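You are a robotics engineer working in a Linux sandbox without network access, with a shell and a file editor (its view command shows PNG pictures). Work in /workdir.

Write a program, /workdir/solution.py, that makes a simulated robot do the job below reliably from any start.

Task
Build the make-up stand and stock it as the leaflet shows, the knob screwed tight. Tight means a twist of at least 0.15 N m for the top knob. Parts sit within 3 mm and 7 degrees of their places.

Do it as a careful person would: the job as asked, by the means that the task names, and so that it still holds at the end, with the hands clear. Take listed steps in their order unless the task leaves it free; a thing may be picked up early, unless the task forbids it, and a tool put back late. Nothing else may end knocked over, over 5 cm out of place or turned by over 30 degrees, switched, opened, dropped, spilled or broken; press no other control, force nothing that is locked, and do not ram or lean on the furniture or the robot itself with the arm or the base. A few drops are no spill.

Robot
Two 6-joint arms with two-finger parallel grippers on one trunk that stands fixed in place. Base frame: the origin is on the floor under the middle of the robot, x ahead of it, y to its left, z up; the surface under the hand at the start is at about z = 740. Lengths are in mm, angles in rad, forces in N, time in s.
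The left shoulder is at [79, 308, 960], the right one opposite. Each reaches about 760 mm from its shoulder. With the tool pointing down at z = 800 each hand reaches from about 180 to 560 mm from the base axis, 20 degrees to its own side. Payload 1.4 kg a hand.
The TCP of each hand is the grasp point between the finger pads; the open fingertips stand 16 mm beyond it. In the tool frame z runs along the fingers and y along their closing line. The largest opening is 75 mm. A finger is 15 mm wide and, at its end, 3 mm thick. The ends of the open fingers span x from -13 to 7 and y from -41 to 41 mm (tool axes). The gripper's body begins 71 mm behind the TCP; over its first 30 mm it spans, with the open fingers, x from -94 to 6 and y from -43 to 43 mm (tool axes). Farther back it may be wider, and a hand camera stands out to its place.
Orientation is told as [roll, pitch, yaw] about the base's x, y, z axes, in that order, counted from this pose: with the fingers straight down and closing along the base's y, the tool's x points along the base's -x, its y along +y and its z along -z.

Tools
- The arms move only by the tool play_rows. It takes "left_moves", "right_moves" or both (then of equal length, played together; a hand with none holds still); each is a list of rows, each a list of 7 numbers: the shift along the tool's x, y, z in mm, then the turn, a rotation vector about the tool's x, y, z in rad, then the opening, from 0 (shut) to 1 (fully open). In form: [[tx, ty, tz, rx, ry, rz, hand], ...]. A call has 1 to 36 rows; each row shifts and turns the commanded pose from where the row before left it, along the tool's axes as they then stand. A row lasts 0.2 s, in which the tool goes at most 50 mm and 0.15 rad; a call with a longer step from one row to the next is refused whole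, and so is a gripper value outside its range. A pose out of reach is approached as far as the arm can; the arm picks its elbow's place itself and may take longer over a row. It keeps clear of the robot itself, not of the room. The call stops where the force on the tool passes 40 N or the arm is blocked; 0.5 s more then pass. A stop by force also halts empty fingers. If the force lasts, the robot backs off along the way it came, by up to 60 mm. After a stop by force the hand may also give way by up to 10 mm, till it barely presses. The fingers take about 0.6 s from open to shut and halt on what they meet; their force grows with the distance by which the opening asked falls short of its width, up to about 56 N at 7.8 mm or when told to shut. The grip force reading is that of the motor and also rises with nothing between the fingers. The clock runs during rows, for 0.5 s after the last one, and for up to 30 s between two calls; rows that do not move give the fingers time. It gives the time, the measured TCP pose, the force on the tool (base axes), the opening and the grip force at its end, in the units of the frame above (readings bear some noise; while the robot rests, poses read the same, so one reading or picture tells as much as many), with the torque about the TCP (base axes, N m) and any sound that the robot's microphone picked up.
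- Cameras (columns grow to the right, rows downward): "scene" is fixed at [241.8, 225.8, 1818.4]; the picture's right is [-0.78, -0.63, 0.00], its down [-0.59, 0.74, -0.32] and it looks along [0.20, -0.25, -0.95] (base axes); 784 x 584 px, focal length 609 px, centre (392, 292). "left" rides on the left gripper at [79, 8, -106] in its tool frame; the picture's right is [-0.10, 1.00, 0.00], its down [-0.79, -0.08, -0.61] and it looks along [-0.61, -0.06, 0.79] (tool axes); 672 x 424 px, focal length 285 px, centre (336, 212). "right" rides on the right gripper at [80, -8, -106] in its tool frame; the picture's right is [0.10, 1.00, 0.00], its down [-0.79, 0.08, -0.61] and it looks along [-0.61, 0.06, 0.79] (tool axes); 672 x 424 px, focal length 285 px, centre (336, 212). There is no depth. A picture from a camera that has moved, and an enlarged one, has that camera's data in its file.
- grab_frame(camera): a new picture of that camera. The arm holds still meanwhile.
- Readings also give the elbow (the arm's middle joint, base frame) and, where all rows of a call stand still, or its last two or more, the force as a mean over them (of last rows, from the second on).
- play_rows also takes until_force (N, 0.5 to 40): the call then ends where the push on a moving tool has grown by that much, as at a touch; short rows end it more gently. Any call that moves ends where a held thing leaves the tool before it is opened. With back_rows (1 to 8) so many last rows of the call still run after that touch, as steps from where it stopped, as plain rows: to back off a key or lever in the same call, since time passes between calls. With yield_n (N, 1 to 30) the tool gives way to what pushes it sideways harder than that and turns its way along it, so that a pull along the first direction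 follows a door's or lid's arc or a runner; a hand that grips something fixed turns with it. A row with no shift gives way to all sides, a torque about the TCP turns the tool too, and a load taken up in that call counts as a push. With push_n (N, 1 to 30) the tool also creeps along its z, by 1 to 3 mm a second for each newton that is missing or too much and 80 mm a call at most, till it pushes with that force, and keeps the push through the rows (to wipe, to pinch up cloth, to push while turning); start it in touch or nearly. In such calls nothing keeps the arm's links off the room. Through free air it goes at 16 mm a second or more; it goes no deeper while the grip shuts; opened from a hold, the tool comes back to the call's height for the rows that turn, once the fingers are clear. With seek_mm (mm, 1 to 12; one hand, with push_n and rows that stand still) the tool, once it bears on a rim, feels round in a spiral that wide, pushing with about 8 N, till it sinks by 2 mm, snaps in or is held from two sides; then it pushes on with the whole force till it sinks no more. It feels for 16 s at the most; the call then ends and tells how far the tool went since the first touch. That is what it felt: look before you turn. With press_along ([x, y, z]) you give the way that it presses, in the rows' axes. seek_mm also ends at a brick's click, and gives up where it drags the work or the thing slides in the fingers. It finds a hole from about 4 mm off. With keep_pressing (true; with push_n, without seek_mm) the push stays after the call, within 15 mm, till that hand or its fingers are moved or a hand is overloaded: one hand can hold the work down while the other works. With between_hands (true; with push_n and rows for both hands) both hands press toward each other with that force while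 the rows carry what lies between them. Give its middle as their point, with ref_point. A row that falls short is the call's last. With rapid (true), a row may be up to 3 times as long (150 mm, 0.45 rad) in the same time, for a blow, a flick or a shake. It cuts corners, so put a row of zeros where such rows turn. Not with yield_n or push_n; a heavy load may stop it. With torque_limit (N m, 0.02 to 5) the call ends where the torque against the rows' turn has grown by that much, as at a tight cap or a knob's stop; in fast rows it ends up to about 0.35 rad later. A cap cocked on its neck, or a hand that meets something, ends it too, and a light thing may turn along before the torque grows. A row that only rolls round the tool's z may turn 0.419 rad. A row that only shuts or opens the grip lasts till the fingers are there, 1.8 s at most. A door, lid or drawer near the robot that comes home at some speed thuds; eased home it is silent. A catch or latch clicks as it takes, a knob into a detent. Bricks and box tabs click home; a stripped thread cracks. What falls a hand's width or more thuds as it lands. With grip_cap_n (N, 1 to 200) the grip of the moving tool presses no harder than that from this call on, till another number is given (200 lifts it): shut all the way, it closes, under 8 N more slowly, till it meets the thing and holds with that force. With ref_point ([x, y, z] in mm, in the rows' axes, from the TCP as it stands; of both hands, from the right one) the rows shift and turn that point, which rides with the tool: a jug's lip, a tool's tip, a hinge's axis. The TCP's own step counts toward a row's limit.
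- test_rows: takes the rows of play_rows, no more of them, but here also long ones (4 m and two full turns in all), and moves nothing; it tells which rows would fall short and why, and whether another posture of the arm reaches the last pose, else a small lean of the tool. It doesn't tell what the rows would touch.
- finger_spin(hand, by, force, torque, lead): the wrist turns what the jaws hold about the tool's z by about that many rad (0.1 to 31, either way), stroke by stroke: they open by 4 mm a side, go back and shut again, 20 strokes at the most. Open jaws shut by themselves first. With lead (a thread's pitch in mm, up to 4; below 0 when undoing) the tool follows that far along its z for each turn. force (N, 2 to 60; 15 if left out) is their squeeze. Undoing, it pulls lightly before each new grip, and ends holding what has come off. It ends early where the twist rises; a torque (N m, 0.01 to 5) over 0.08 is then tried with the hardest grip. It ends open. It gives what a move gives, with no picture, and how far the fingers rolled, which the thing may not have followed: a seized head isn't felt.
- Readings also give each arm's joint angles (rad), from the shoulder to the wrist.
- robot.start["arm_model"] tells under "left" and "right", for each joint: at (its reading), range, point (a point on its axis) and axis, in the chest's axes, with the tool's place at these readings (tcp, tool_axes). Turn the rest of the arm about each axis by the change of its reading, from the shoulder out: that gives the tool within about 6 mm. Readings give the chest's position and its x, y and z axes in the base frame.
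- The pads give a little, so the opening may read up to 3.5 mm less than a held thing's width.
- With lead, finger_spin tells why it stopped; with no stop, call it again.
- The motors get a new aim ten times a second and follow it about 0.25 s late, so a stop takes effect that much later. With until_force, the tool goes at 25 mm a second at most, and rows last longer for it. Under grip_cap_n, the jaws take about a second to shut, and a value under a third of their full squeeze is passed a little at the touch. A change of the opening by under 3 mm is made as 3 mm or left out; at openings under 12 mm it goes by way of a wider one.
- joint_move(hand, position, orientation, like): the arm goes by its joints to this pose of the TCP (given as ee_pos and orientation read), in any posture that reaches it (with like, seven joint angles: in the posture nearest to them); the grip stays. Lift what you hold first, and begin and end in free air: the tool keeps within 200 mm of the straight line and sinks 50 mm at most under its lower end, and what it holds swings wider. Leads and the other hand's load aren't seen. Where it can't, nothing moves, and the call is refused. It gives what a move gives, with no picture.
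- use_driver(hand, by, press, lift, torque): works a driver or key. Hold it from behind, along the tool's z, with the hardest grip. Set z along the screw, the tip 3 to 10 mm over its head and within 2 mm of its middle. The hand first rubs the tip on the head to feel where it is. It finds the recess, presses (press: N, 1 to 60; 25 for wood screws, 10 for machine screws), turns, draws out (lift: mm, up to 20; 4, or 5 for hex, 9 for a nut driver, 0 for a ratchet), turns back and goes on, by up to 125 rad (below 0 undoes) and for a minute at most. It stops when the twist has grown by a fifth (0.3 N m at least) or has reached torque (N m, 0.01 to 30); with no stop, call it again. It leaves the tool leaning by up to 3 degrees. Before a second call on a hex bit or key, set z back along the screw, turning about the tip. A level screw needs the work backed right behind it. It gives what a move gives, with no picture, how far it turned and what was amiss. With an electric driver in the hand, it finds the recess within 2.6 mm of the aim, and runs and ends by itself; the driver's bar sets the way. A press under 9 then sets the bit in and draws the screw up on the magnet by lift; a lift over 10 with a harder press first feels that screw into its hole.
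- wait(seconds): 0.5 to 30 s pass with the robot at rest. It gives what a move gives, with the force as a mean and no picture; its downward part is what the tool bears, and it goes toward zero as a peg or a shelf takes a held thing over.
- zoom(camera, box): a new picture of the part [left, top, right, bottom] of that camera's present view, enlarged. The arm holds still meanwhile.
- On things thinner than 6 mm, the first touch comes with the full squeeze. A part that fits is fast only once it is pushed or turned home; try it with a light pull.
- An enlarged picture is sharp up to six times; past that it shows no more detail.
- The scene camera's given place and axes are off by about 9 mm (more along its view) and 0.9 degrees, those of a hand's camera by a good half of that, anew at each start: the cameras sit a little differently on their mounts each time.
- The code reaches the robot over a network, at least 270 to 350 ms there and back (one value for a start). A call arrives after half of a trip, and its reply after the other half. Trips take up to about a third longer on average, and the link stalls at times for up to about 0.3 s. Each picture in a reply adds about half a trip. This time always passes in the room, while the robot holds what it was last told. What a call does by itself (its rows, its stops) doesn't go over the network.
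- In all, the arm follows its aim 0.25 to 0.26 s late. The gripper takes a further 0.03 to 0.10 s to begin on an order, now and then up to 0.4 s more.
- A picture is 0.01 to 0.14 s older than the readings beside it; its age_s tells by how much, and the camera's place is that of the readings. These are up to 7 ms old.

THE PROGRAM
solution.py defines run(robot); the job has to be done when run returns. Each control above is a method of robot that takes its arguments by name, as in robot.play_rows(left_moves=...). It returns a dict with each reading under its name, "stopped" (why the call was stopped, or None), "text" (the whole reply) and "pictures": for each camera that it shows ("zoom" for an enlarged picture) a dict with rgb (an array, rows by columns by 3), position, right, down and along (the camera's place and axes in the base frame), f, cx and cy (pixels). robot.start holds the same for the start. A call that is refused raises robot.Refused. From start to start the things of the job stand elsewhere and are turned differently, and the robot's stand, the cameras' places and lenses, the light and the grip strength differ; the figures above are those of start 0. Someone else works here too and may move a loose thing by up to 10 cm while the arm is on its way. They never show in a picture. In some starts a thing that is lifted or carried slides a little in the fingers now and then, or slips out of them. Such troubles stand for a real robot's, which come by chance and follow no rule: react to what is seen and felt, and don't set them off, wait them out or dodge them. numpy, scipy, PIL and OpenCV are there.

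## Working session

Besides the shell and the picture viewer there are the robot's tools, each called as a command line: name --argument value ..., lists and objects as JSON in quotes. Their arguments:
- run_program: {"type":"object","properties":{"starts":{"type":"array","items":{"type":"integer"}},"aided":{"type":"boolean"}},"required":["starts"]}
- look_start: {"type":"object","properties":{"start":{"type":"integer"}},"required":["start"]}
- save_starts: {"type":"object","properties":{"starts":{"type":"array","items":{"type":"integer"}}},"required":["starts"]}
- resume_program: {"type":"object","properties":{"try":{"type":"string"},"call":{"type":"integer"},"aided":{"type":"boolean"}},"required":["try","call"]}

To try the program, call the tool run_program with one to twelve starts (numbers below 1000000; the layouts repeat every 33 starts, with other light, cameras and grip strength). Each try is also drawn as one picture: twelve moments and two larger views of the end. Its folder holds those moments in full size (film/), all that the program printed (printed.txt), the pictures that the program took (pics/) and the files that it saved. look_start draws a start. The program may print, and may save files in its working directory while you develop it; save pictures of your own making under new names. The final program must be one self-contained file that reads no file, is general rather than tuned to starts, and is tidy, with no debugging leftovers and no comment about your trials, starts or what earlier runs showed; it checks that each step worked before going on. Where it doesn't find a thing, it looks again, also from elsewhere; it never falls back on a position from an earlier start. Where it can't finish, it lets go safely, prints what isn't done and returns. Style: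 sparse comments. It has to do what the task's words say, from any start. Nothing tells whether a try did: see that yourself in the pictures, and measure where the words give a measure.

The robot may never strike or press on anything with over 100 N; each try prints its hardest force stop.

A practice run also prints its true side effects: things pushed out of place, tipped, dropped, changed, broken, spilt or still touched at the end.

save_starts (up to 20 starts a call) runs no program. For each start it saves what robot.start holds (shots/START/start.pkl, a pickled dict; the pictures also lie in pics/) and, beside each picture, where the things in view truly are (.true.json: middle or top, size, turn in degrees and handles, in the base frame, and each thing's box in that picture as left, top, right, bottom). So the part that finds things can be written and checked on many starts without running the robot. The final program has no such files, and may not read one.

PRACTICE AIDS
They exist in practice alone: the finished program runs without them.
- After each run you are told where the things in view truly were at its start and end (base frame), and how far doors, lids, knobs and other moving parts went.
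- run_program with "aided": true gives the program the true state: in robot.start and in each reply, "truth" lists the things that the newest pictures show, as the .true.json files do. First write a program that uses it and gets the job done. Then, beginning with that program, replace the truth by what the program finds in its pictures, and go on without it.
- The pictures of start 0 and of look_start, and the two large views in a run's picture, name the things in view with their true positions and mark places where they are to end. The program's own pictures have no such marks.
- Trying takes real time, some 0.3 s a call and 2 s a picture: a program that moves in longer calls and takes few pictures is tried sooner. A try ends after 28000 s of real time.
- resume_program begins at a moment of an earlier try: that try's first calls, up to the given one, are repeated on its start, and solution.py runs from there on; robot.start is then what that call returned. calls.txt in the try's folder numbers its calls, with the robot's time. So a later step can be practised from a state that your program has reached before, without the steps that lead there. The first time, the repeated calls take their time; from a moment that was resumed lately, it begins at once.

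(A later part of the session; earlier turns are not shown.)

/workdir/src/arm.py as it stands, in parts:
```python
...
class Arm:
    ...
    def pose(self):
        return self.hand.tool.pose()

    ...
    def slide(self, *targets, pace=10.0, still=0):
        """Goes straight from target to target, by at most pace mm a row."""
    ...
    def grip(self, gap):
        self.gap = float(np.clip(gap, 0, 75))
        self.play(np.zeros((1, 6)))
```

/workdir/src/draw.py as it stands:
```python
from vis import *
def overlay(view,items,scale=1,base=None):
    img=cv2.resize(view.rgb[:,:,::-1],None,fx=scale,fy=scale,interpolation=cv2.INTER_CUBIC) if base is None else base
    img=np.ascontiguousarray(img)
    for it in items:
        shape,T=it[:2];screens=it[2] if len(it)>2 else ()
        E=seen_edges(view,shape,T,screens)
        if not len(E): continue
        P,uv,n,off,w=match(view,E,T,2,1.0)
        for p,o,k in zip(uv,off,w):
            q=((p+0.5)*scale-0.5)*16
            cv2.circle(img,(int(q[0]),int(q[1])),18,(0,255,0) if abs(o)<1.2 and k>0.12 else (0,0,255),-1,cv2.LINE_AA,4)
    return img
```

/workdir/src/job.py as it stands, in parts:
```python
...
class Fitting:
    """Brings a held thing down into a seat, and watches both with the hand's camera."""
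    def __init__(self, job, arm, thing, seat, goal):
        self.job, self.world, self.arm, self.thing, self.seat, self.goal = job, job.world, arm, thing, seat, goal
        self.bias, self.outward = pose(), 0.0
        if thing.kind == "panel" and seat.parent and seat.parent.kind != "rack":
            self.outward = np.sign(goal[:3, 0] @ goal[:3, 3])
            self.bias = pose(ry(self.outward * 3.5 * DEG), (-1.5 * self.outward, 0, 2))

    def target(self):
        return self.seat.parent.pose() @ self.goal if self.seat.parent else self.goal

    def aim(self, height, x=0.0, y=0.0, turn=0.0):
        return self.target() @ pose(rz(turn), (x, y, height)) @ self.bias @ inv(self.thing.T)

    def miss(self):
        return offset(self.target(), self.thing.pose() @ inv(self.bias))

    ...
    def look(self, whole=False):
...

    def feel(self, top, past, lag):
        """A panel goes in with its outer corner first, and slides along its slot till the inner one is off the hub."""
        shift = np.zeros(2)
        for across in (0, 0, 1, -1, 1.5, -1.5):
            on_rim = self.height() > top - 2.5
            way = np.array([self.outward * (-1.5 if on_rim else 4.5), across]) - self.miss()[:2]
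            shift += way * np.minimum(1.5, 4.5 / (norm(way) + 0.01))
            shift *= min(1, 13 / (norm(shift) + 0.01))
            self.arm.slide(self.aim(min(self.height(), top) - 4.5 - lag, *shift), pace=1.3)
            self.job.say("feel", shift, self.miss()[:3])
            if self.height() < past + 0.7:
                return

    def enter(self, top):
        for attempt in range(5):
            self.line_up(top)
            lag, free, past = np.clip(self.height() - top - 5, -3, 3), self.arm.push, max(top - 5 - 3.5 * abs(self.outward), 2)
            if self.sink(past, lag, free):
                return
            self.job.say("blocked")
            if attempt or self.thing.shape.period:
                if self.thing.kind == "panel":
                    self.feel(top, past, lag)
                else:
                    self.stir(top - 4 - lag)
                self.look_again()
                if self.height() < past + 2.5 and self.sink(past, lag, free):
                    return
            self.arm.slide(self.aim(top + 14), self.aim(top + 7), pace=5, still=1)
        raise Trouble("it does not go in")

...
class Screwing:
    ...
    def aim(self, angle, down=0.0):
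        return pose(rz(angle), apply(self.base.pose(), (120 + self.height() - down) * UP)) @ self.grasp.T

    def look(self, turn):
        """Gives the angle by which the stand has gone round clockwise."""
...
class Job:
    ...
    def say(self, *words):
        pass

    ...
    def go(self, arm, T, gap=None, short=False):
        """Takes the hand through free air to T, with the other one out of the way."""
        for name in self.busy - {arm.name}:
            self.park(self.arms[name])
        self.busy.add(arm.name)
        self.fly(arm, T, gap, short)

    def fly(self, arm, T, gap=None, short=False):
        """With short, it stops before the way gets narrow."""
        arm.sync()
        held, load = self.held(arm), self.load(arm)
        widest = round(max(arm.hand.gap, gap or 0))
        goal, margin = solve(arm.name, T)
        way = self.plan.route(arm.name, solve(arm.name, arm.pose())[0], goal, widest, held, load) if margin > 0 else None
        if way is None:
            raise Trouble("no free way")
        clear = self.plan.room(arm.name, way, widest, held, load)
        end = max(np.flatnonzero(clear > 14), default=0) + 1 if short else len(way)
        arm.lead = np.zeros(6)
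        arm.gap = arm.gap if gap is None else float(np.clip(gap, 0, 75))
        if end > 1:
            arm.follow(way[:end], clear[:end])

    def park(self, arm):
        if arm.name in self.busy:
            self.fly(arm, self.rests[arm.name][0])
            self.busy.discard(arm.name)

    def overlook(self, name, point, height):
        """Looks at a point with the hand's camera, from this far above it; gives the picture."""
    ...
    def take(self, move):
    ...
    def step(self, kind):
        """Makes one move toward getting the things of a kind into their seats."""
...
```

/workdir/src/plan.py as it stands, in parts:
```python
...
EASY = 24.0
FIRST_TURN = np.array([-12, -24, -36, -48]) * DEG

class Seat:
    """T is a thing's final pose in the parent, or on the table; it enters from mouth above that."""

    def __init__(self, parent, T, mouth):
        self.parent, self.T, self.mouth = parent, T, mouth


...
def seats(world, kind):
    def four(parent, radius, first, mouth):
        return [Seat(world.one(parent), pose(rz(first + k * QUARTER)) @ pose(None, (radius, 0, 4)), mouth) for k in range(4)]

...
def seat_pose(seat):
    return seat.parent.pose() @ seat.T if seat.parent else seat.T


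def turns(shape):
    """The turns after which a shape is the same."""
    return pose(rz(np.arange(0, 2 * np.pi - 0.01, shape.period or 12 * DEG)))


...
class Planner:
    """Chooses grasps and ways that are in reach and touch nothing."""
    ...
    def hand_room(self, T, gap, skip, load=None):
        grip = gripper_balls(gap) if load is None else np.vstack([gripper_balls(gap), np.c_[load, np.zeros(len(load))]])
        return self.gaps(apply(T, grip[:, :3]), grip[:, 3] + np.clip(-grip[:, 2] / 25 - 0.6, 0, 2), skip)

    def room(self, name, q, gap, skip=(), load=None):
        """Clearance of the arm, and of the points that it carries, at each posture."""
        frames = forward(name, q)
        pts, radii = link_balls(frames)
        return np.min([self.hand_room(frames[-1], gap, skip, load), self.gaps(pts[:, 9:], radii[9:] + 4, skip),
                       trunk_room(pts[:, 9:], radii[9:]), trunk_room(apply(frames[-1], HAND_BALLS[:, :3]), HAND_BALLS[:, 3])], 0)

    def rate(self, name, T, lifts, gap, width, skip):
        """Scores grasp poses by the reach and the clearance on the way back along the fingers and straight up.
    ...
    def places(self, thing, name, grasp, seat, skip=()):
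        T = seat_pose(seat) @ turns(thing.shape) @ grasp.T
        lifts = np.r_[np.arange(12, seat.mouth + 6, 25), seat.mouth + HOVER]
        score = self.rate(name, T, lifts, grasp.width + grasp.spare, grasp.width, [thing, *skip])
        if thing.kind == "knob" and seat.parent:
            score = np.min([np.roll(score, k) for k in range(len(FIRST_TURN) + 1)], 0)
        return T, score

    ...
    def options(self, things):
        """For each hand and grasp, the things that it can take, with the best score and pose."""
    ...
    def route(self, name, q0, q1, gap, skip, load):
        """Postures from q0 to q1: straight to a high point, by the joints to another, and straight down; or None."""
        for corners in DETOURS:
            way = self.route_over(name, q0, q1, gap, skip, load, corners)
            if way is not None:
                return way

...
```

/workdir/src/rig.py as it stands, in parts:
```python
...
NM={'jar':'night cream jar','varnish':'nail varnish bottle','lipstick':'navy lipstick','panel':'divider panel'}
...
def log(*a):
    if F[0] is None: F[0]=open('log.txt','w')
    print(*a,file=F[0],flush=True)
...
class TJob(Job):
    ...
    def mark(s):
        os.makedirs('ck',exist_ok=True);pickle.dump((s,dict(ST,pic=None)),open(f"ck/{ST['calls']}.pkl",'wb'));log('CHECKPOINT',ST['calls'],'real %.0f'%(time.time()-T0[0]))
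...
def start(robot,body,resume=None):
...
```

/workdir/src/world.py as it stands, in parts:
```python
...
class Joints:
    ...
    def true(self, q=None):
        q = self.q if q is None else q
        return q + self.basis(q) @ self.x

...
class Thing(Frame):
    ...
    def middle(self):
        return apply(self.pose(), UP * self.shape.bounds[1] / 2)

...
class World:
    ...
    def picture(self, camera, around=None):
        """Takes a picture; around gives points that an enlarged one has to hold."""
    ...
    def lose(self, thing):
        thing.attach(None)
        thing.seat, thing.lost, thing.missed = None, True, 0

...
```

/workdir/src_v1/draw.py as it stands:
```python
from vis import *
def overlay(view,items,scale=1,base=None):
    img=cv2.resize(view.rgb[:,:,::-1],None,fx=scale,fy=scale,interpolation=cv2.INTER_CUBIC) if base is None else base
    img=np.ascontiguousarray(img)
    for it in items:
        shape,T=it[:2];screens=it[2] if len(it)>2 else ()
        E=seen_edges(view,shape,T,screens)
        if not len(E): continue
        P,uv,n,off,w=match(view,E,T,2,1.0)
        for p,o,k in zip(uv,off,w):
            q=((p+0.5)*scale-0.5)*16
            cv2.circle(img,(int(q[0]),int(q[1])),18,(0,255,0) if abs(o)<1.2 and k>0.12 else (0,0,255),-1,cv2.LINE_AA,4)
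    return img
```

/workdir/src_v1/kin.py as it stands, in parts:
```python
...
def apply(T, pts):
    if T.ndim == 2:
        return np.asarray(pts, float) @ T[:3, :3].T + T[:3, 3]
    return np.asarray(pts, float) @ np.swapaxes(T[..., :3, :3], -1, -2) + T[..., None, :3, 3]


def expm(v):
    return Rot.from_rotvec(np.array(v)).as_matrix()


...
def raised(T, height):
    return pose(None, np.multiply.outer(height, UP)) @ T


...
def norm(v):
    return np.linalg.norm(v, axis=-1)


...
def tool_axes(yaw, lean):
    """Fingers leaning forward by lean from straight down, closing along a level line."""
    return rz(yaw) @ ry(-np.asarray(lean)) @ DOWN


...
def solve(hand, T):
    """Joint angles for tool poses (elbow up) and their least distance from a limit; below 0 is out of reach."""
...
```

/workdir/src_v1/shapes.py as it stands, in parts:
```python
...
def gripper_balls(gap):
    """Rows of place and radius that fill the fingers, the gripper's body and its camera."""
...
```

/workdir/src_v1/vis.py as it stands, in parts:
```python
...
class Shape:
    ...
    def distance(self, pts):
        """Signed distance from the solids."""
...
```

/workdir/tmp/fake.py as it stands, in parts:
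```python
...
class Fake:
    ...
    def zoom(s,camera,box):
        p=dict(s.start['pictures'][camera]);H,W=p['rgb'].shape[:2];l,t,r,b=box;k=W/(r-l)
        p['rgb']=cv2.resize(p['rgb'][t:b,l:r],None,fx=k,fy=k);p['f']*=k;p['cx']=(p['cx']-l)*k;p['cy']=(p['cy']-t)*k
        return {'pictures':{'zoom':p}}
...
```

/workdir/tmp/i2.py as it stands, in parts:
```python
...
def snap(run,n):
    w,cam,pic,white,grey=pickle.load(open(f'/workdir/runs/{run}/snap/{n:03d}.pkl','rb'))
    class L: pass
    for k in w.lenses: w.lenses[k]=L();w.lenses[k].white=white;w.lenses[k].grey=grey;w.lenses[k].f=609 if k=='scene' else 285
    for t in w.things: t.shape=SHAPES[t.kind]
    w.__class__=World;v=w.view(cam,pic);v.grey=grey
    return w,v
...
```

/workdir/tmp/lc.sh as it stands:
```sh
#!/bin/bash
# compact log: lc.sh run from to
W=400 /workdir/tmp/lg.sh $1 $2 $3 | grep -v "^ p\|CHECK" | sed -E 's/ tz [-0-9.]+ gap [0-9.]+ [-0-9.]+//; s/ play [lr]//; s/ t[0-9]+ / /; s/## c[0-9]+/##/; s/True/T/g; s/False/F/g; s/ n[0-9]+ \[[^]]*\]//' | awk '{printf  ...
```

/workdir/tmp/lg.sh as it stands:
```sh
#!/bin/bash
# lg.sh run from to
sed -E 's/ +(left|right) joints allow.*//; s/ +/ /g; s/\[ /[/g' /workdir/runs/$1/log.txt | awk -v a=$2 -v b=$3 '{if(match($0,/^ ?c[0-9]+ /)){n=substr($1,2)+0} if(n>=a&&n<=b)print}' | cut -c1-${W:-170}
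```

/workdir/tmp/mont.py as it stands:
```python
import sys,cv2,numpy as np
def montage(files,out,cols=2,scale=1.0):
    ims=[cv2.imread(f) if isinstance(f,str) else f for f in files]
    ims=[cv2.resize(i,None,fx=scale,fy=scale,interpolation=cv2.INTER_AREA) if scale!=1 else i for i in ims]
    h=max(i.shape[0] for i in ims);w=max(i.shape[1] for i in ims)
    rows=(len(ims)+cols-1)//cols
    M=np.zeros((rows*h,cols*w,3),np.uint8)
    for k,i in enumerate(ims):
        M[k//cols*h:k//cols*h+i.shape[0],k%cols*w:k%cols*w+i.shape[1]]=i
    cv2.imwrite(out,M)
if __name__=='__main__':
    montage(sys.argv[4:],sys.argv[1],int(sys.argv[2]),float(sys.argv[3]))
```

View /workdir/runs/024_start14/film.png

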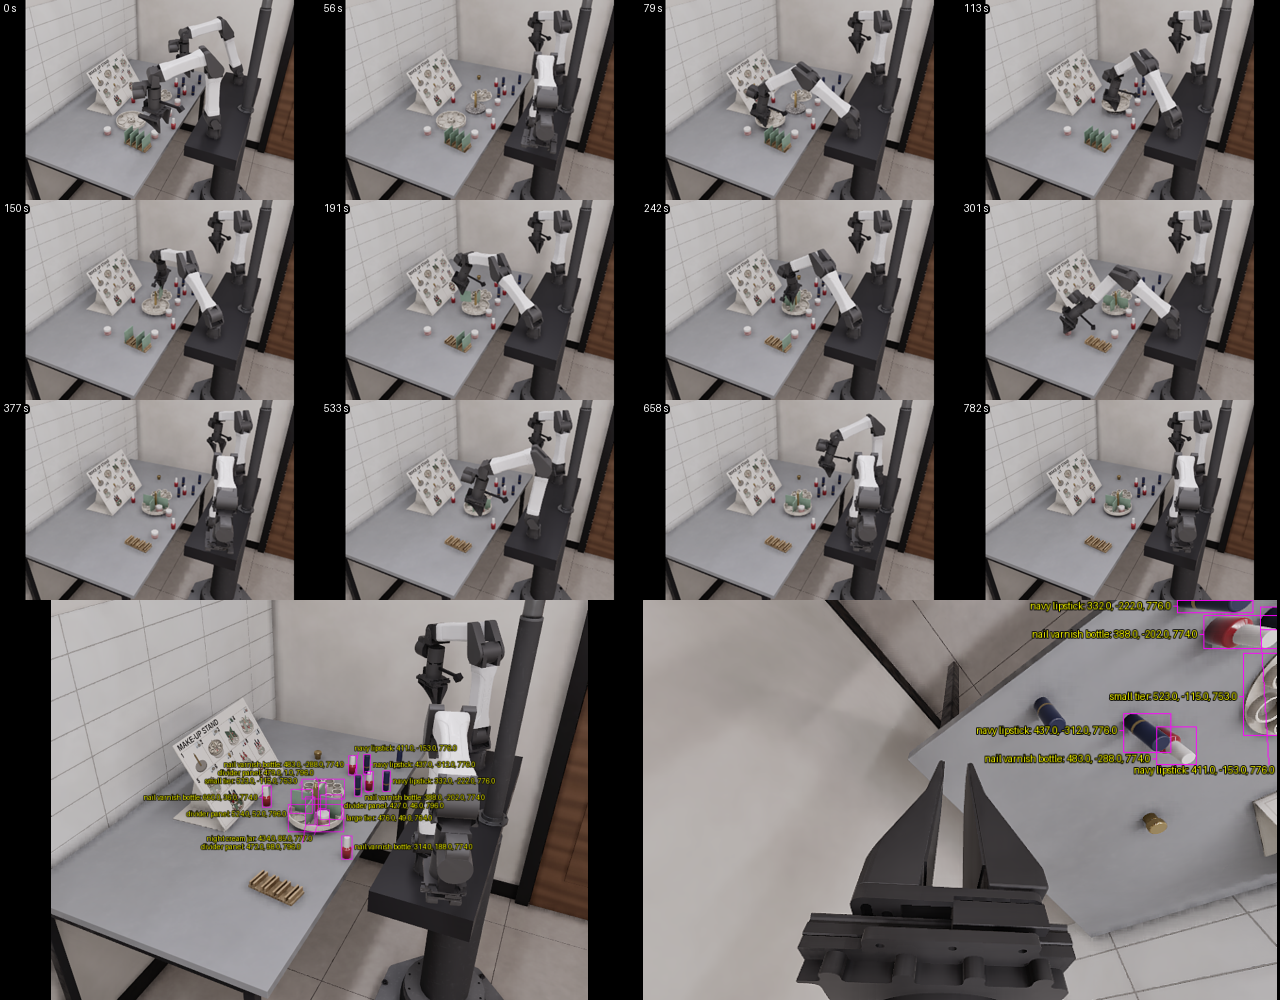

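```bash
cd /workdir; W=260 tmp/lg.sh 024_start14 213 228; cat runs/024_start14/printed.txt | head; cd tmp; python mont.py a.png 2 1.0 $(for n in $(grep -A14 "c213 t415 MOVE" ../runs/024_start14/log.txt | grep -oE "^  p[0-9]+" | tr -d ' p' | head -3) ; do printf "../runs/024_start14/ov/%03d.jpg " $n; done) $(printf "../runs/024_start14/ov/%03d.jpg " $(grep -A6 "c222 t.* TROUBLE" ../runs/024_start14/log.txt | grep -oE "^  p[0-9]+" | tr -d ' p' | head -1))
```

```text
 c214 t421 play l n10 [325.6 113.3 804.8] F [-0.3 -1.2 4.4] tz 0.06 gap 52.8 0.0 
 p84 left f285 lar:0.84/116/s4/d2.2 sma:0.69/100/s2/d1.6 bas:0.82/87/s1/d0.6 pan:0.93/15/s0/d0.4 pan:1.00/43/s1/d0.6 jar:0.87/97/s0/d0.4 jar:0.69/32/s0/d0.4 var:0.70/61/s1/d0.7 var:0.91/87/s4/d1.4 lip:0.95/96/s1/d1.0 lip:0.93/96/s1/d0.9 lip:0.93/96/s0/d0.5 lip
## c215 t421 seen True [-0.2 0.6 0.2]
 c216 t424 play l n4 [339.7 104.3 794.8] F [-3.2 0.2 2.7] tz 0.05 gap 52.8 0.1 
 p85 left f678 jar:0.78/96/s4/d1.2
 c218 t426 play l n5 [358.6 87.7 774.2] F [-0.5 1.4 3.8] tz 0.06 gap 52.8 0.1 
## c218 t426 at grasp [-0.5 -1.3 1.1] [0.3 0.1 0.1]
 c219 t428 play l n1 [359. 87. 774.5] F [0.7 1.4 3.8] tz -0.01 gap 37.4 51.0 
## c219 t428 gap 37.4 of 39
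 c220 t430 play l n6 [358.6 84.6 800.3] F [0.8 0.3 -4.2] tz 0.0 gap 37.4 51.1 
 p86 left f532 jar*:0.75/59/s1/d1.0
 c222 t434 play l n11 [378.9 88.7 884.4] F [0. 0.8 -0.6] tz 0.03 gap 0.0 35.6 stopped in row 5 (left hand): the held thing left the tool; the commanded pose is now the measured one heard: thud
## c222 t434 TROUBLE stopped in row 5 (left hand): the held thing left the tool; the commanded pose is now the measured one
 p87 left f285 lar:0.87/171/s1/d0.8 sma:0.91/201/s0/d0.6 bas:0.99/67/s0/d0.2 kno:0.98/52/s0/d0.5 pan:0.81/54/s1/d0.3 pan:1.00/22/s0/d0.3 pan:0.91/54/s2/d0.7 pan:1.00/19/s0/d0.1 var:0.77/86/s1/d0.7 var:0.88/73/s1/d0.8 var:0.60/53/s0/d0.2 lip:1.00/29/s2/d1.2 lip
 c224 t436 join l n0 [378.9 88.7 884.4] F [0.6 -0.2 0.1] tz -0.02 gap 0.0 35.6 
 c225 t442 play l n24 [0.5 526.7 990.4] F [-0.4 0.8 2. ] tz -0.04 gap 0.0 35.2 
 p88 scene f2428 lar:0.82/57/s2/d5.1 sma:1.00/349/s1/d5.2 bas:0.99/70/s1/d1.5 kno:1.00/50/s0/d0.6 pan:0.62/32/s0/d0.1 pan:0.90/42/s1/d0.7 pan:0.98/41/s3/d0.7 pan:1.00/25/s0/d0.2 var:0.89/87/s1/d0.6 var:0.85/88/s0/d0.4 var:0.89/66/s0/d0.4 lip:0.90/96/s0/d0.9 li
 p89 scene f2139 lar:0.89/263/s3/d5.3 sma:0.99/345/s1/d4.5 bas:0.99/70/s0/d0.9 kno:1.00/50/s0/d0.7 pan:0.75/53/s0/d0.2 pan:0.93/42/s0/d0.4 pan:1.00/54/s1/d0.7 pan:1.00/25/s0/d0.3 var:0.90/78/s0/d0.3 var:0.90/87/s0/d0.4 var:0.88/88/s0/d0.2 var:0.90/86/s0/d0.8 l
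 p90 scene f1850 lar:0.87/262/s2/d4.7 rac:0.99/150/s19/d1.7 sma:0.99/345/s1/d3.9 bas:0.99/70/s0/d0.8 kno:1.00/50/s0/d0.7 pan:0.75/53/s0/d0.3 pan:0.95/42/s0/d0.3 pan:1.00/54/s1/d0.6 pan:1.00/25/s0/d0.3 jar:0.87/97/s0/d1.0 var:0.91/88/s0/d0.1 var:0.89/87/s0/d0.1
 p91 scene f1561 lar:0.84/262/s2/d5.5 rac:1.00/150/s13/d1.6 sma:0.96/71/s0/d1.2 bas:1.00/37/s0/d0.2 pan:0.77/53/s0/d0.2 pan:0.94/32/s0/d0.4 pan:1.00/54/s1/d0.5 jar:0.87/97/s0/d1.0 var:0.91/88/s0/d0.4 var:0.89/66/s0/d0.8 lip:1.00/18/s0/d0.2
CHECKPOINT 229 real 647
 p92 scene f1436 rac:1.00/150/s10/d1.9 sma:0.98/345/s0/d1.3 bas:1.00/70/s0/d0.1 kno:1.00/50/s0/d0.8 jar:0.88/97/s0/d0.9 var:0.92/88/s0/d0.2 var:0.90/87/s0/d0.5 var:0.89/88/s0/d0.7 var:0.88/86/s0/d1.3 lip:0.88/96/s0/d1.8 lip:0.88/96/s0/d1.9 lip:0.88/96/s0/d1.5 
src/job.py", line 557, in build
    self.fill(kind)
    ~~~~~~~~~^^^^^^
  File "/workdir/src/job.py", line 549, in fill
    raise Trouble(f"{kind}: {trouble}")
arm.Trouble: jar: it is not to be found

missing ['jar'] seated 8 real 1113 401 184
```

View /workdir/tmp/a.png

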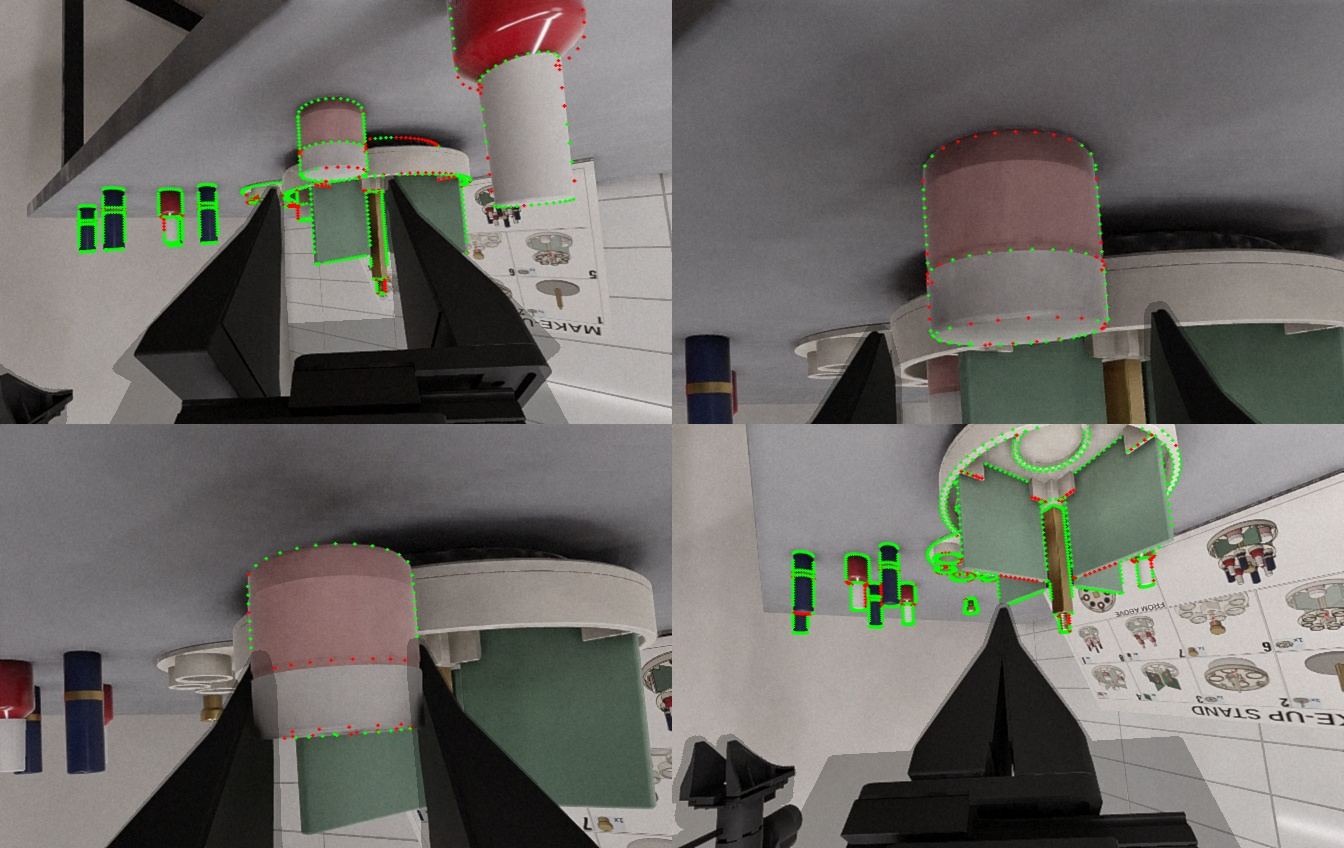

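```bash
cd /workdir; ls runs/024_start14/film runs/024_start14/pics | head -20; sed -n 220,224p runs/024_start14/calls.txt
```

```text
runs/024_start14/film:
00_0s.png
01_56s.png
02_79s.png
03_113s.png
04_150s.png
05_191s.png
06_242s.png
07_301s.png
08_377s.png
09_533s.png
10_658s.png
11_782s.png

runs/024_start14/pics:
000_left.json
000_left.png
000_right.json
000_right.png
000_scene.json
220 429.9 s play_rows
221 430.2 s zoom
222 433.8 s play_rows
223 434.3 s grab_frame
224 435.9 s joint_move
```

```bash
cd /workdir; W=150 tmp/lc.sh 024_start19 88 215 | grep -v "at grasp\|## gap\|seen"
```

```text
 c96 F [0.5 -0.1 -2.7] | c98 F [-8.2 2.2 -1.2] |## look T T [-11.5 -17. 61.9] [-0.2 1. 0.5]
 c100 F [-6.1 2.8 -0.3] | c101 F [-1.2 0. 2.2] | c102 F [0. 0.5 2.9] |## look T T [0.9 -1.4 21.6] [-0.1 -0.3 0.1]
 c104 F [0.5 -0.2 1.7] |## look T T [1. -1.4 21.2] [-0. -0.4 -0.1]
 c106 F [-0.2 -0.6 2.6] |## look T T [0.5 -0.6 21.7] [-0. -0.4 -0. ]
 c108 F [3.4 0.8 13.9] |## look T T [1.7 -0.4 11.4] [-0.4 -1.6 0.1]
## blocked
 c110 F [-2.3 2.4 10.1] |## feel [-4.5 0.3] [2.7 -0.2 11.3]
 c111 F [3.1 -1.3 10.4] |## feel [-9. 0.4] [1.1 0.5 10.9]
 c112 F [0.2 -1.2 8.7] |## feel [-13. 0.8] [-0.2 1.4 10.7]
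 c113 F [4.2 -1.2 10.1] |## feel [-12.9 -1.1] [-0.1 1.3 10.6]
 c114 F [3.2 -1.4 10. ] |## feel [-13. -0.7] [-0.1 1.3 10.6]
 c115 F [3.5 -1.4 10.5] |## feel [-12.8 -2.4] [-0.1 0.9 10.6]
## look T T [1.3 0.4 10.9] [0.3 -3.1 -0.3]
 c117 F [0.5 0.1 2.1] | c118 F [0.1 0.6 2. ] |## look T T [-2.6 0.5 20.4] [-0.1 -0. 0.2]
 c120 F [1. -1.2 1.9] |## look T T [-0.7 -1.4 20. ] [-0.2 0.1 0.2]
 c122 F [-0.9 0.1 2.2] |## look T T [-0.1 0.1 22.7] [0. 0. 0.2]
 c124 F [2.6 2.3 15. ] |## look T T [0.9 -0.3 11.9] [-0.1 -0.8 0.3]
## blocked
 c126 F [-5.9 3.8 11.1] |## feel [-4.5 0.2] [1.4 0.3 11.6]
 c127 F [2.5 -0.7 12. ] |## feel [-9. 0.] [-0.3 1.2 11.6]
 c128 F [4.1 -2. 10. ] |## feel [-13. -0.2] [-1.1 1.9 11.2]
 c129 F [4.1 -1.6 9.9] |## feel [-12.8 -2.5] [-0.9 1.6 11. ]
 c130 F [4.1 -1.1 10.9] |## feel [-12.9 -1.9] [-1.1 1.7 10.8]
 c131 F [3.9 -1.9 10.1] |## feel [-12.4 -3.8] [-0.4 1.2 10.9]
## look T T [1.1 0.5 11.8] [0.6 -3.2 0.2]
 c133 F [-1.2 0.4 1.9] | c134 F [3. -0.3 0.7] |## look T T [-3.6 -1.3 18.7] [-0.1 0.4 0.2]
 c136 F [2.4 -0.2 1.3] |## look T T [-2. 0.6 21.7] [0.1 0.2 0.2]
 c138 F [1.5 0.4 2.1] |## look T T [-0.6 0.6 21.3] [0.2 0.2 0. ]
 c140 F [0.1 -0.1 2. ] |## look T T [-0.3 0.5 5.9] [0.4 0.3 0.1]
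 c142 F [-6.2 2.9 4.8] | c143 F [0. 0.6 11. ] | c144 F [-1.4 1. 0.9] | c145 F [0.4 -1. -2.4] |## put [3. 0.1 0.2] [-0.1 -0.2 -0.3]
## MOVE panel [428.7 399.8] left lean 15 score 34 to [480.8 2.2 758.1]
 c154 F [0.7 -0.2 -3.3] | c156 F [-6.5 4.4 -1.1] |## look T T [2.6 -14.4 45.3] [0.6 0.4 0.6]
## TROUBLE no free way
 c158 F [-6.7 -1.5 0.6] |## look T T [-3.8 -2.9 32.7] [-0.2 0.6 -1.3]
 c160 F [-0.1 0.3 2.5] | c161 F [-0.7 -0.4 1.8] |## look T T [-0.5 -1.1 18.9] [0.1 0.1 -0.1]
 c163 F [1.2 0.2 18.2] |## look T T [1.1 -0.6 13.4] [0.2 -0.3 -0.9]
## blocked
 c165 F [1.7 0.5 16.6] |## feel [-1.7 0.9] [1.9 0.2 13.7]
 c166 F [-0.1 1. 13.2] |## feel [-4.6 0.5] [0.4 -0.2 14. ]
 c167 F [2.1 2.3 13.2] |## feel [-5.2 2.3] [0.2 -0.2 14.2]
 c168 F [0.1 2.5 12.8] |## feel [-5.5 1. ] [0.2 -0.5 14. ]
 c169 F [2.1 2.7 11.7] |## feel [-5.9 4. ] [-0.2 -0.3 14.2]
 c170 F [-4.2 0.3 10.5] |## feel [-5.6 2.3] [-0.1 -0.5 14.1]
## look T T [0.4 -1.1 14.1] [-0.7 -0.7 0.1]
 c172 F [2.4 0.3 0.7] | c173 F [-2.6 0. 1.4] |## look T T [-0.6 0.4 18.8] [0.4 -0.1 0. ]
 c175 F [0.6 -0.6 1.9] |## look T T [-0.4 0.1 6.7] [0.3 -0.2 -0. ]
 c177 F [-1.6 -1.6 7.5] | c178 F [-1. -0.7 3.1] | c179 F [0.6 0.6 -3.3] |## put [0.1 0.5 0.3] [-0.2 -0.4 -0. ]
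 c182 F [-0.5 -0.1 -2.9] |## MOVE panel [463. 397.8] left lean 15 score 34 to [480.6 1. 758.1]
 c195 F [0.4 -0.2 -3.6] | c197 F [-8.9 6.8 -1.9] |## look T T [2.4 -13.7 46.8] [1.1 0.1 0.9]
## TROUBLE no free way
 c199 F [-8.9 -1.9 0.1] |## look T T [-2. -1.7 32.6] [0.3 0.7 -0.8]
 c201 F [1.2 0. 1.4] |## look T T [-0.9 -0.4 19.8] [0.1 0.3 -0.1]
 c203 F [-4.2 -2.2 2.1] |## look T T [-1. 0.3 6.6] [0. 0.3 -0.1]
 c205 F [1.1 0.1 2.2] | c206 F [-3.7 -0.8 1.5] | c207 F [1.6 0.5 -3. ] |## put [-1.2 0.2 0.3] [0.2 -0.2 -0.1]
 c210 F [-0.6 2.8 0.1] |## MOVE panel [498.9 397.3] left lean 28 score 33 to [480.6 0.9 758.1]
```

```bash
cd /workdir; W=200 tmp/lg.sh 024_start19 154 158; cd tmp; cat > k4.py <<'E'
from i2 import *
import sys
n=int(sys.argv[1]);w,v=snap('024_start19',n);w.look(v)
class J_: pass
j=J_();j.world=w;p=Planner(w);h=w.hands['left'];t=[t for t in w.all('panel') if t.parent is h.tool][0]
seat=min(seats(w,'panel'),key=lambda s:norm(seat_pose(s)[:2,3]-(480.8,2.2)))
g=Grasp(inv(t.T),5,7,0);T,score=p.places(t,'left',g,seat);print(score)
class A: pass
f=Fitting(j,None,t,seat,seat.T@turns(t.shape)[score.argmax()])
load=apply(t.T,t.shape.skin)
for hh in (0,16,31.5,45,60,100):
    q,m=solve('left',f.aim(hh));print(hh,m.round(2),p.room('left',q[None],4,[t],load),p.hand_room(f.aim(hh)[None],4,[t]))
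print(p.room('left',h.joints.true()[None],4,[t],load))
G=gripper_balls(4);pts=apply(f.aim(31.5),G[:,:3])
for o in w.things:
    if o is t: continue
    d=o.shape.distance(apply(inv(o.pose()),pts))-G[:,3]
    if d.min()<25: print(o.kind,o.pose()[:3,3],d.min().round(1),G[d.argmin()])
print(p.route('left',h.joints.true(),solve('left',f.aim(31.5))[0],4,[t],load))
E
OMP_NUM_THREADS=1 python k4.py $(grep -A2 "^  c156 " ../runs/024_start19/log.txt | grep -oE "^  p[0-9]+" | tr -d ' p')
```

```text
 c154 t276 play l n7 [433.3 404.3 837.4] F [0.7 -0.2 -3.3] tz -0.05 gap 4.0 55.0 
 p62 left f395 pan*:0.94/32/s1/d1.5
 c156 t287 play l n32 [477.9 -19.6 875.1] F [-6.5 4.4 -1.1] tz 0.05 gap 4.0 55.0 
 p63 left f285 lar:0.93/215/s8/d3.6 sma:1.00/436/s3/d1.6 bas:0.54/68/s2/d0.4 pan:0.95/22/s1/d0.3 pan*:0.75/32/s0/d0.3 var:0.85/48/s0/d0.2 var:0.78/87/s1/d0.8 lip:0.83/84/s1/d0.8
## c157 t287 look True True [2.6 -14.4 45.3] [0.6 0.4 0.6]
## c157 t287 TROUBLE no free way
 c158 t295 play l n30 [439.8 401.5 845.4] F [-6.7 -1.5 0.6] tz -0.04 gap 4.0 55.1 
 p64 left f285 rac:0.80/171/s24/d5.3 pan:0.96/49/s3/d0.5 pan*:0.97/32/s0/d0.1 jar:0.14/57/s0/d0.3
## c159 t295 look True True [-3.8 -2.9 32.7] [-0.2 0.6 -1.3]
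[16.1 -inf]
0 0.08 [-0.5] [29.]
16 0.04 [2.] [32.8]
31.5 -0.02 [6.4] [36.2]
45 -0.05 [4.2] [39.3]
60 -0.08 [1.5] [40.]
100 -0.23 [8.] [40.]
[12.6]
[[ 0.7  1.1  0.5  1.3  1.4 -0.9]
 [ 0.7  1.1  0.5  1.4  1.4 -0.9]
 [ 0.7  1.1  0.5  1.4  1.4 -0.9]
 [ 0.7  1.2  0.5  1.4  1.4 -0.9]
 [ 0.7  1.2  0.4  1.4  1.4 -0.9]
 [ 0.7  1.2  0.4  1.4  1.4 -0.9]
 [ 0.7  1.2  0.4  1.4  1.4 -0.9]
 [ 0.6  1.2  0.4  1.4  1.4 -0.9]
 [ 0.6  1.2  0.3  1.4  1.4 -0.9]
 [ 0.6  1.3  0.3  1.5  1.4 -0.9]
 [ 0.6  1.3  0.3  1.5  1.4 -0.9]
 [ 0.6  1.3  0.2  1.5  1.4 -0.9]]
```

```bash
cd /workdir/src; cat > ../tmp/ed.py <<'E'
def sub(f,a,b):
    f='/workdir/src/'+f;s=open(f).read();assert s.count(a)==1,(f,a,s.count(a));open(f,'w').write(s.replace(a,b))
def cut(f,a,b,new):
    f='/workdir/src/'+f;s=open(f).read();assert s.count(a)==1,(f,a,s.count(a));i=s.index(a);k=s.index(b,i);open(f,'w').write(s[:i]+new+s[k:])
E
PYTHONPATH=../tmp python - <<'E'
from ed import *
sub('plan.py','''    """T is a thing's final pose in the parent, or on the table; it enters from mouth above that."""

    def __init__(self, parent, T, mouth):
        self.parent, self.T, self.mouth = parent, T, mouth
''','''    """T is a thing's final pose in the parent, or on the table; it enters from mouth above that, maybe tipped."""

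    def __init__(self, parent, T, mouth, tipped=False):
        self.parent, self.T, self.mouth, self.tipped = parent, T, mouth, tipped
''')
sub('plan.py','''pose(None, (radius, 0, 4)), mouth) for k in range(4)]''','''pose(None, (radius, 0, 4)), mouth, kind == "panel")
                for k in range(4)]''')
sub('plan.py','''FIRST_TURN =''','''TIPPED = pose(ry(3.5 * DEG), (-0.5, 0, 2))
FIRST_TURN =''')
sub('plan.py','''        if thing.kind == "knob" and seat.parent:
            score = np.min(''','''        if seat.tipped:
            entry = seat_pose(seat) @ TIPPED @ turns(thing.shape) @ grasp.T
            score = np.minimum(score, self.rate(name, entry, lifts, grasp.width, grasp.width, [thing, *skip]))
        if thing.kind == "knob" and seat.parent:
            score = np.min(''')
cut('job.py','        self.bias, self.outward = pose(), 0.0','\n    def target','''        turn = inv(seat.T) @ goal
        self.bias, self.outward = (inv(turn) @ TIPPED @ turn, np.sign(turn[0, 0])) if seat.tipped else (pose(), 0)
''')
cut('job.py','    def feel(','    def enter','''    def tap(self, top, past, lag):
        """Feels for a panel's slot. Its outer corner is lowest, so the height tells which end is held up."""
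        shift = np.zeros(2)
        for across in (0, 1, -1, 0):
            height, before = min(self.height(), top) - lag, shift.copy()
            shift[0] += self.outward * (-2.5 if self.height() > top - 2.5 else 3.5) if self.outward else -self.miss()[0] / 2
            shift[1] += across * (1 - abs(self.outward) / 2) - 0.8 * self.miss()[1]
            self.arm.slide(self.aim(height + 2.5, *before), self.aim(height + 2.5, *shift), self.aim(height - 4.5, *shift), pace=2.5, still=1)
            self.job.say("feel", shift, self.miss()[:3])
            if self.height() < past + 1:
                return

''')
sub('job.py','self.feel(top, past, lag)','self.tap(top, past, lag)')
sub('job.py','widest, held, load) if margin > 0 else None','widest, held, load) if margin > -0.06 else None')
E
cd ..; cat > solution.py <<'E'
import sys;sys.path.insert(0,'/workdir/src')
from rig import *
def body(j):
    try: j.step('jar')
    except Trouble as t:
        log('TROUBLE',t)
        for k in range(5): j.world.robot.zoom(camera='scene',box=[200,200,592,492])
def run(robot): start(robot,body,resume=('024_start14',212))
E
ls runs/024_start14/ck
```

```text
105.pkl
129.pkl
152.pkl
173.pkl
195.pkl
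20.pkl
212.pkl
229.pkl
270.pkl
297.pkl
323.pkl
349.pkl
375.pkl
58.pkl
83.pkl
```

```bash
cd /workdir; sed -i "s/^        j.tight=getattr.*/        for k,v in j.seats.items():\n            for s in v: s.tipped=k=='panel'/" src/rig.py; tail -12 src/rig.py | head -8
```

```text
    if resume:
        j,st=pickle.load(open('/workdir/runs/%s/ck/%d.pkl'%resume,'rb'));ST.update(st);j.world.robot=p
        for a in j.arms.values(): a.robot=p
        for t in j.world.things: t.shape=SHAPES[t.kind];t.missed=getattr(t,'missed',0)
        for k,v in j.seats.items():
            for s in v: s.tipped=k=='panel'
    else: j=TJob(p)
    try: body(j)
```

resume_program --try "024_start14" --call 212

```text
start 14: the program ran to its end; ended at 436 s after 15 calls; force stops 0; side effects: none; picture: runs/025_start14/film.png
truly, at the start (base frame, mm): large tier middle [564.0, 234.0, 750.0], turned 170.0 degrees; small tier middle [523.0, -115.0, 753.0], turned 179.0 degrees; divider panel middle [375.0, 411.0, 786.0], turned -99.0 degrees; night cream jar middle [628.0, 386.0, 759.0], turned -177.0 degrees; nail varnish bottle middle [660.0, 36.0, 774.0], turned 90.0 degrees; navy lipstick middle [437.0, -312.0, 776.0], turned 9.0 degrees; divider panel middle [412.0, 405.0, 786.0], turned -99.0 degrees; night cream jar middle [376.0, 305.0, 759.0], turned 17.0 degrees; nail varnish bottle middle [388.0, -202.0, 774.0], turned -58.0 degrees; navy lipstick middle [332.0, -222.0, 776.0], turned 14.0 degrees; divider panel middle [450.0, 399.0, 786.0], turned -99.0 degrees; night cream jar middle [387.0, 80.0, 759.0], turned 97.0 degrees; nail varnish bottle middle [483.0, -288.0, 774.0], turned -32.0 degrees; navy lipstick middle [411.0, -153.0, 776.0], turned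 -46.0 degrees; divider panel middle [487.0, 393.0, 786.0], turned -99.0 degrees; night cream jar middle [384.0, -59.0, 759.0], turned 157.0 degrees
truly, at the end (base frame, mm): large tier middle [476.0, 49.0, 764.0], turned -86.0 degrees; small tier middle [523.0, -115.0, 753.0], turned 179.0 degrees; divider panel middle [479.0, 2.0, 796.0], turned -86.0 degrees; night cream jar middle [438.0, 6.0, 777.0], turned -164.0 degrees; nail varnish bottle middle [660.0, 36.0, 774.0], turned 90.0 degrees; navy lipstick middle [437.0, -312.0, 776.0], turned 9.0 degrees; divider panel middle [427.0, 46.0, 796.0], turned -176.0 degrees; night cream jar middle [376.0, 305.0, 759.0], turned 17.0 degrees; nail varnish bottle middle [388.0, -202.0, 774.0], turned -58.0 degrees; navy lipstick middle [332.0, -222.0, 776.0], turned 14.0 degrees; divider panel middle [524.0, 52.0, 796.0], turned -176.0 degrees; night cream jar middle [355.0, 82.0, 759.0], turned 73.0 degrees; nail varnish bottle middle [483.0, -288.0, 774.0], turned -32.0 degrees; navy lipstick middle [411.0, -153.0, 776.0], turned -46.0 degrees; divider panel middle [472.0, 98.0, 796.0], turned -86.0 degrees; night cream jar middle [517.0, 13.0, 777.0], turned -102.0 degrees
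missing [] seated 7 real 31 227 91
```

```bash
cd /workdir; W=230 tmp/lg.sh 025_start14 0 300 | tail -8; ls runs/025_start14/pics | tail -12; cd tmp; python mont.py a.png 2 0.8 $(ls ../runs/025_start14/pics/*zoom*.png | tail -5 | head -2)
```

```text
 c219 t428 play l n1 [361. 86.3 775.8] F [1.6 -0.2 -0.5] tz 0.09 gap 37.3 51.2 
## c219 t428 gap 37.3 of 39
 c220 t430 play l n6 [359.7 86.8 799.7] F [0.4 -0.1 -5.2] tz 0.03 gap 37.3 51.1 
 p86 left f531 jar*:0.74/57/s2/d1.3
 c222 t434 play l n11 [380.6 89.3 884.1] F [-1. 0. 0.4] tz 0.0 gap 0.0 38.0 stopped in row 5 (left hand): the held thing left the tool; the commanded pose is now the measured one
TROUBLE stopped in row 5 (left hand): the held thing left the tool; the commanded pose is now the measured one
left [0.5 -1.1 0.4 0.4 -0.4 -5.5 0.7 0.1 0.3] [1.2 -0.2 0.4]
right [-0.8 1.1 -0.8 3.5 0.2 -2.7 -0. 0.1 0.5] [0.6 -0.2 0.3]
258_zoom.json
258_zoom.png
260_zoom.json
260_zoom.png
261_zoom.json
261_zoom.png
262_zoom.json
262_zoom.png
263_zoom.json
263_zoom.png
264_zoom.json
264_zoom.png
```

```bash
cd /workdir
cat > solution.py <<'E'
import sys;sys.path.insert(0,'/workdir/src')
from rig import *
def drop(j,thing,turn,up):
    o=j.plan.options([thing])
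    (name,k),takes=max(o.items(),key=lambda kv:kv[1][0][1])
    m=Move(0,thing,None,name,GRASPS[thing.kind][k],takes[0][2]);j.say('DROP',thing.kind,thing.middle())
    if not j.take(m): return
    a=j.arms[name];T=raised(a.pose(),up);T2=pose(expm(np.array(turn)*DEG)@T[:3,:3],T[:3,3])
    a.slide(T,T2,pace=25,still=1);a.grip(60);j.world.lose(thing);a.slide(raised(a.pose(),50),pace=25)
    for h in (280,190):
        v=j.overlook(name,np.r_[thing.middle()[:2],TABLE],h)
        if v: j.world.look(v);j.say('pic',ST['pics'],thing.kind,[ (x['name'],x['centre']) for x in (ST['truth']['things'] if isinstance(ST['truth'],dict) else ST['truth']) if x['name']==NM.get(thing.kind,'top knob') ])
    j.mark()
def near(j,kind,p): return min([t for t in j.world.all(kind) if not t.lost],key=lambda t:norm(t.middle()[:2]-p))
def body(j):
    for kind,p,turn,up in (('jar',(376,305),(0,-50,0),10),('varnish',(660,36),(15,0,0),10),('lipstick',(437,-312),(0,-15,0),10),('knob',(620,-330),(40,0,0),10),('varnish',(314,188),(0,-20,0),10),('lipstick',(411,-153),(10,-10,0),10)):
        try: drop(j,near(j,kind,p),turn,up)
        except Trouble as t: log('TROUBLE',t)
    for p,to in (((472,98),(450,399,860)),((427,46),(520,260,830))):
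        try:
            t=near(j,'panel',p);o=j.plan.options([t]);(name,k),takes=max(((k,v) for k,v in o.items() if k[0]=='left'),key=lambda kv:kv[1][0][1])
            j.take(Move(0,t,None,name,GRASPS['panel'][k],takes[0][2]));a=j.arms[name]
            j.go(a,pose(tool_axes(0.3,0.3),to));a.grip(40);j.world.lose(t);a.slide(raised(a.pose(),50),pace=25)
            for h in (280,190):
                v=j.overlook(name,np.r_[t.middle()[:2],TABLE],h)
                if v: j.world.look(v);j.say('pic',ST['pics'],'panel')
        except Trouble as t: log('TROUBLE',t)
    j.mark()
    for a in j.arms.values(): j.park(a)
    j.world.picture('scene',(520,0,760)+CUBE*(250,480,20));j.mark()
def run(robot): start(robot,body,resume=('024_start14',212))
E
```

```text
(no output)
```

resume_program --try "024_start14" --call 212 --aided true

```text
start 14: the program ran to its end; ended at 632 s after 124 calls; force stops 0; side effects: mo varnish3 on the floor; picture: runs/026_start14/film.png
truly, at the start (base frame, mm): large tier middle [564.0, 234.0, 750.0], turned 170.0 degrees; small tier middle [523.0, -115.0, 753.0], turned 179.0 degrees; divider panel middle [375.0, 411.0, 786.0], turned -99.0 degrees; night cream jar middle [628.0, 386.0, 759.0], turned -177.0 degrees; nail varnish bottle middle [660.0, 36.0, 774.0], turned 90.0 degrees; navy lipstick middle [437.0, -312.0, 776.0], turned 9.0 degrees; divider panel middle [412.0, 405.0, 786.0], turned -99.0 degrees; night cream jar middle [376.0, 305.0, 759.0], turned 17.0 degrees; nail varnish bottle middle [388.0, -202.0, 774.0], turned -58.0 degrees; navy lipstick middle [332.0, -222.0, 776.0], turned 14.0 degrees; divider panel middle [450.0, 399.0, 786.0], turned -99.0 degrees; night cream jar middle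 [387.0, 80.0, 759.0], turned 97.0 degrees; nail varnish bottle middle [483.0, -288.0, 774.0], turned -32.0 degrees; navy lipstick middle [411.0, -153.0, 776.0], turned -46.0 degrees; divider panel middle [487.0, 393.0, 786.0], turned -99.0 degrees; night cream jar middle [384.0, -59.0, 759.0], turned 157.0 degrees
truly, at the end (base frame, mm): large tier middle [476.0, 49.0, 764.0], turned -86.0 degrees; small tier middle [524.0, -115.0, 753.0], turned 179.0 degrees; divider panel middle [479.0, 2.0, 796.0], turned -86.0 degrees; night cream jar middle [438.0, 7.0, 777.0], turned -164.0 degrees; nail varnish bottle middle [654.0, 51.0, 774.0], turned 88.0 degrees; navy lipstick middle [468.0, -406.0, 751.0], turned 85.0 degrees; divider panel middle [546.0, 276.0, 778.0], turned -160.0 degrees; night cream jar middle [354.0, 303.0, 759.0], turned 86.0 degrees; nail varnish bottle middle [388.0, -202.0, 774.0], turned -58.0 degrees; navy lipstick middle [332.0, -222.0, 776.0], turned 14.0 degrees; divider panel middle [524.0, 52.0, 796.0], turned -176.0 degrees; night cream jar middle [360.0, 92.0, 759.0], turned 103.0 degrees; nail varnish bottle middle [484.0, -288.0, 774.0], turned -31.0 degrees; navy lipstick middle [183.0, -75.0, 56.0], turned 49.0 degrees; divider panel middle [453.0, 373.0, 764.0], turned 18.0 degrees; night cream jar middle [517.0, 13.0, 777.0], turned -102.0 degrees
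missing ['lipstick', 'varnish', 'jar', 'knob'] seated 5 real 288 336 119
```

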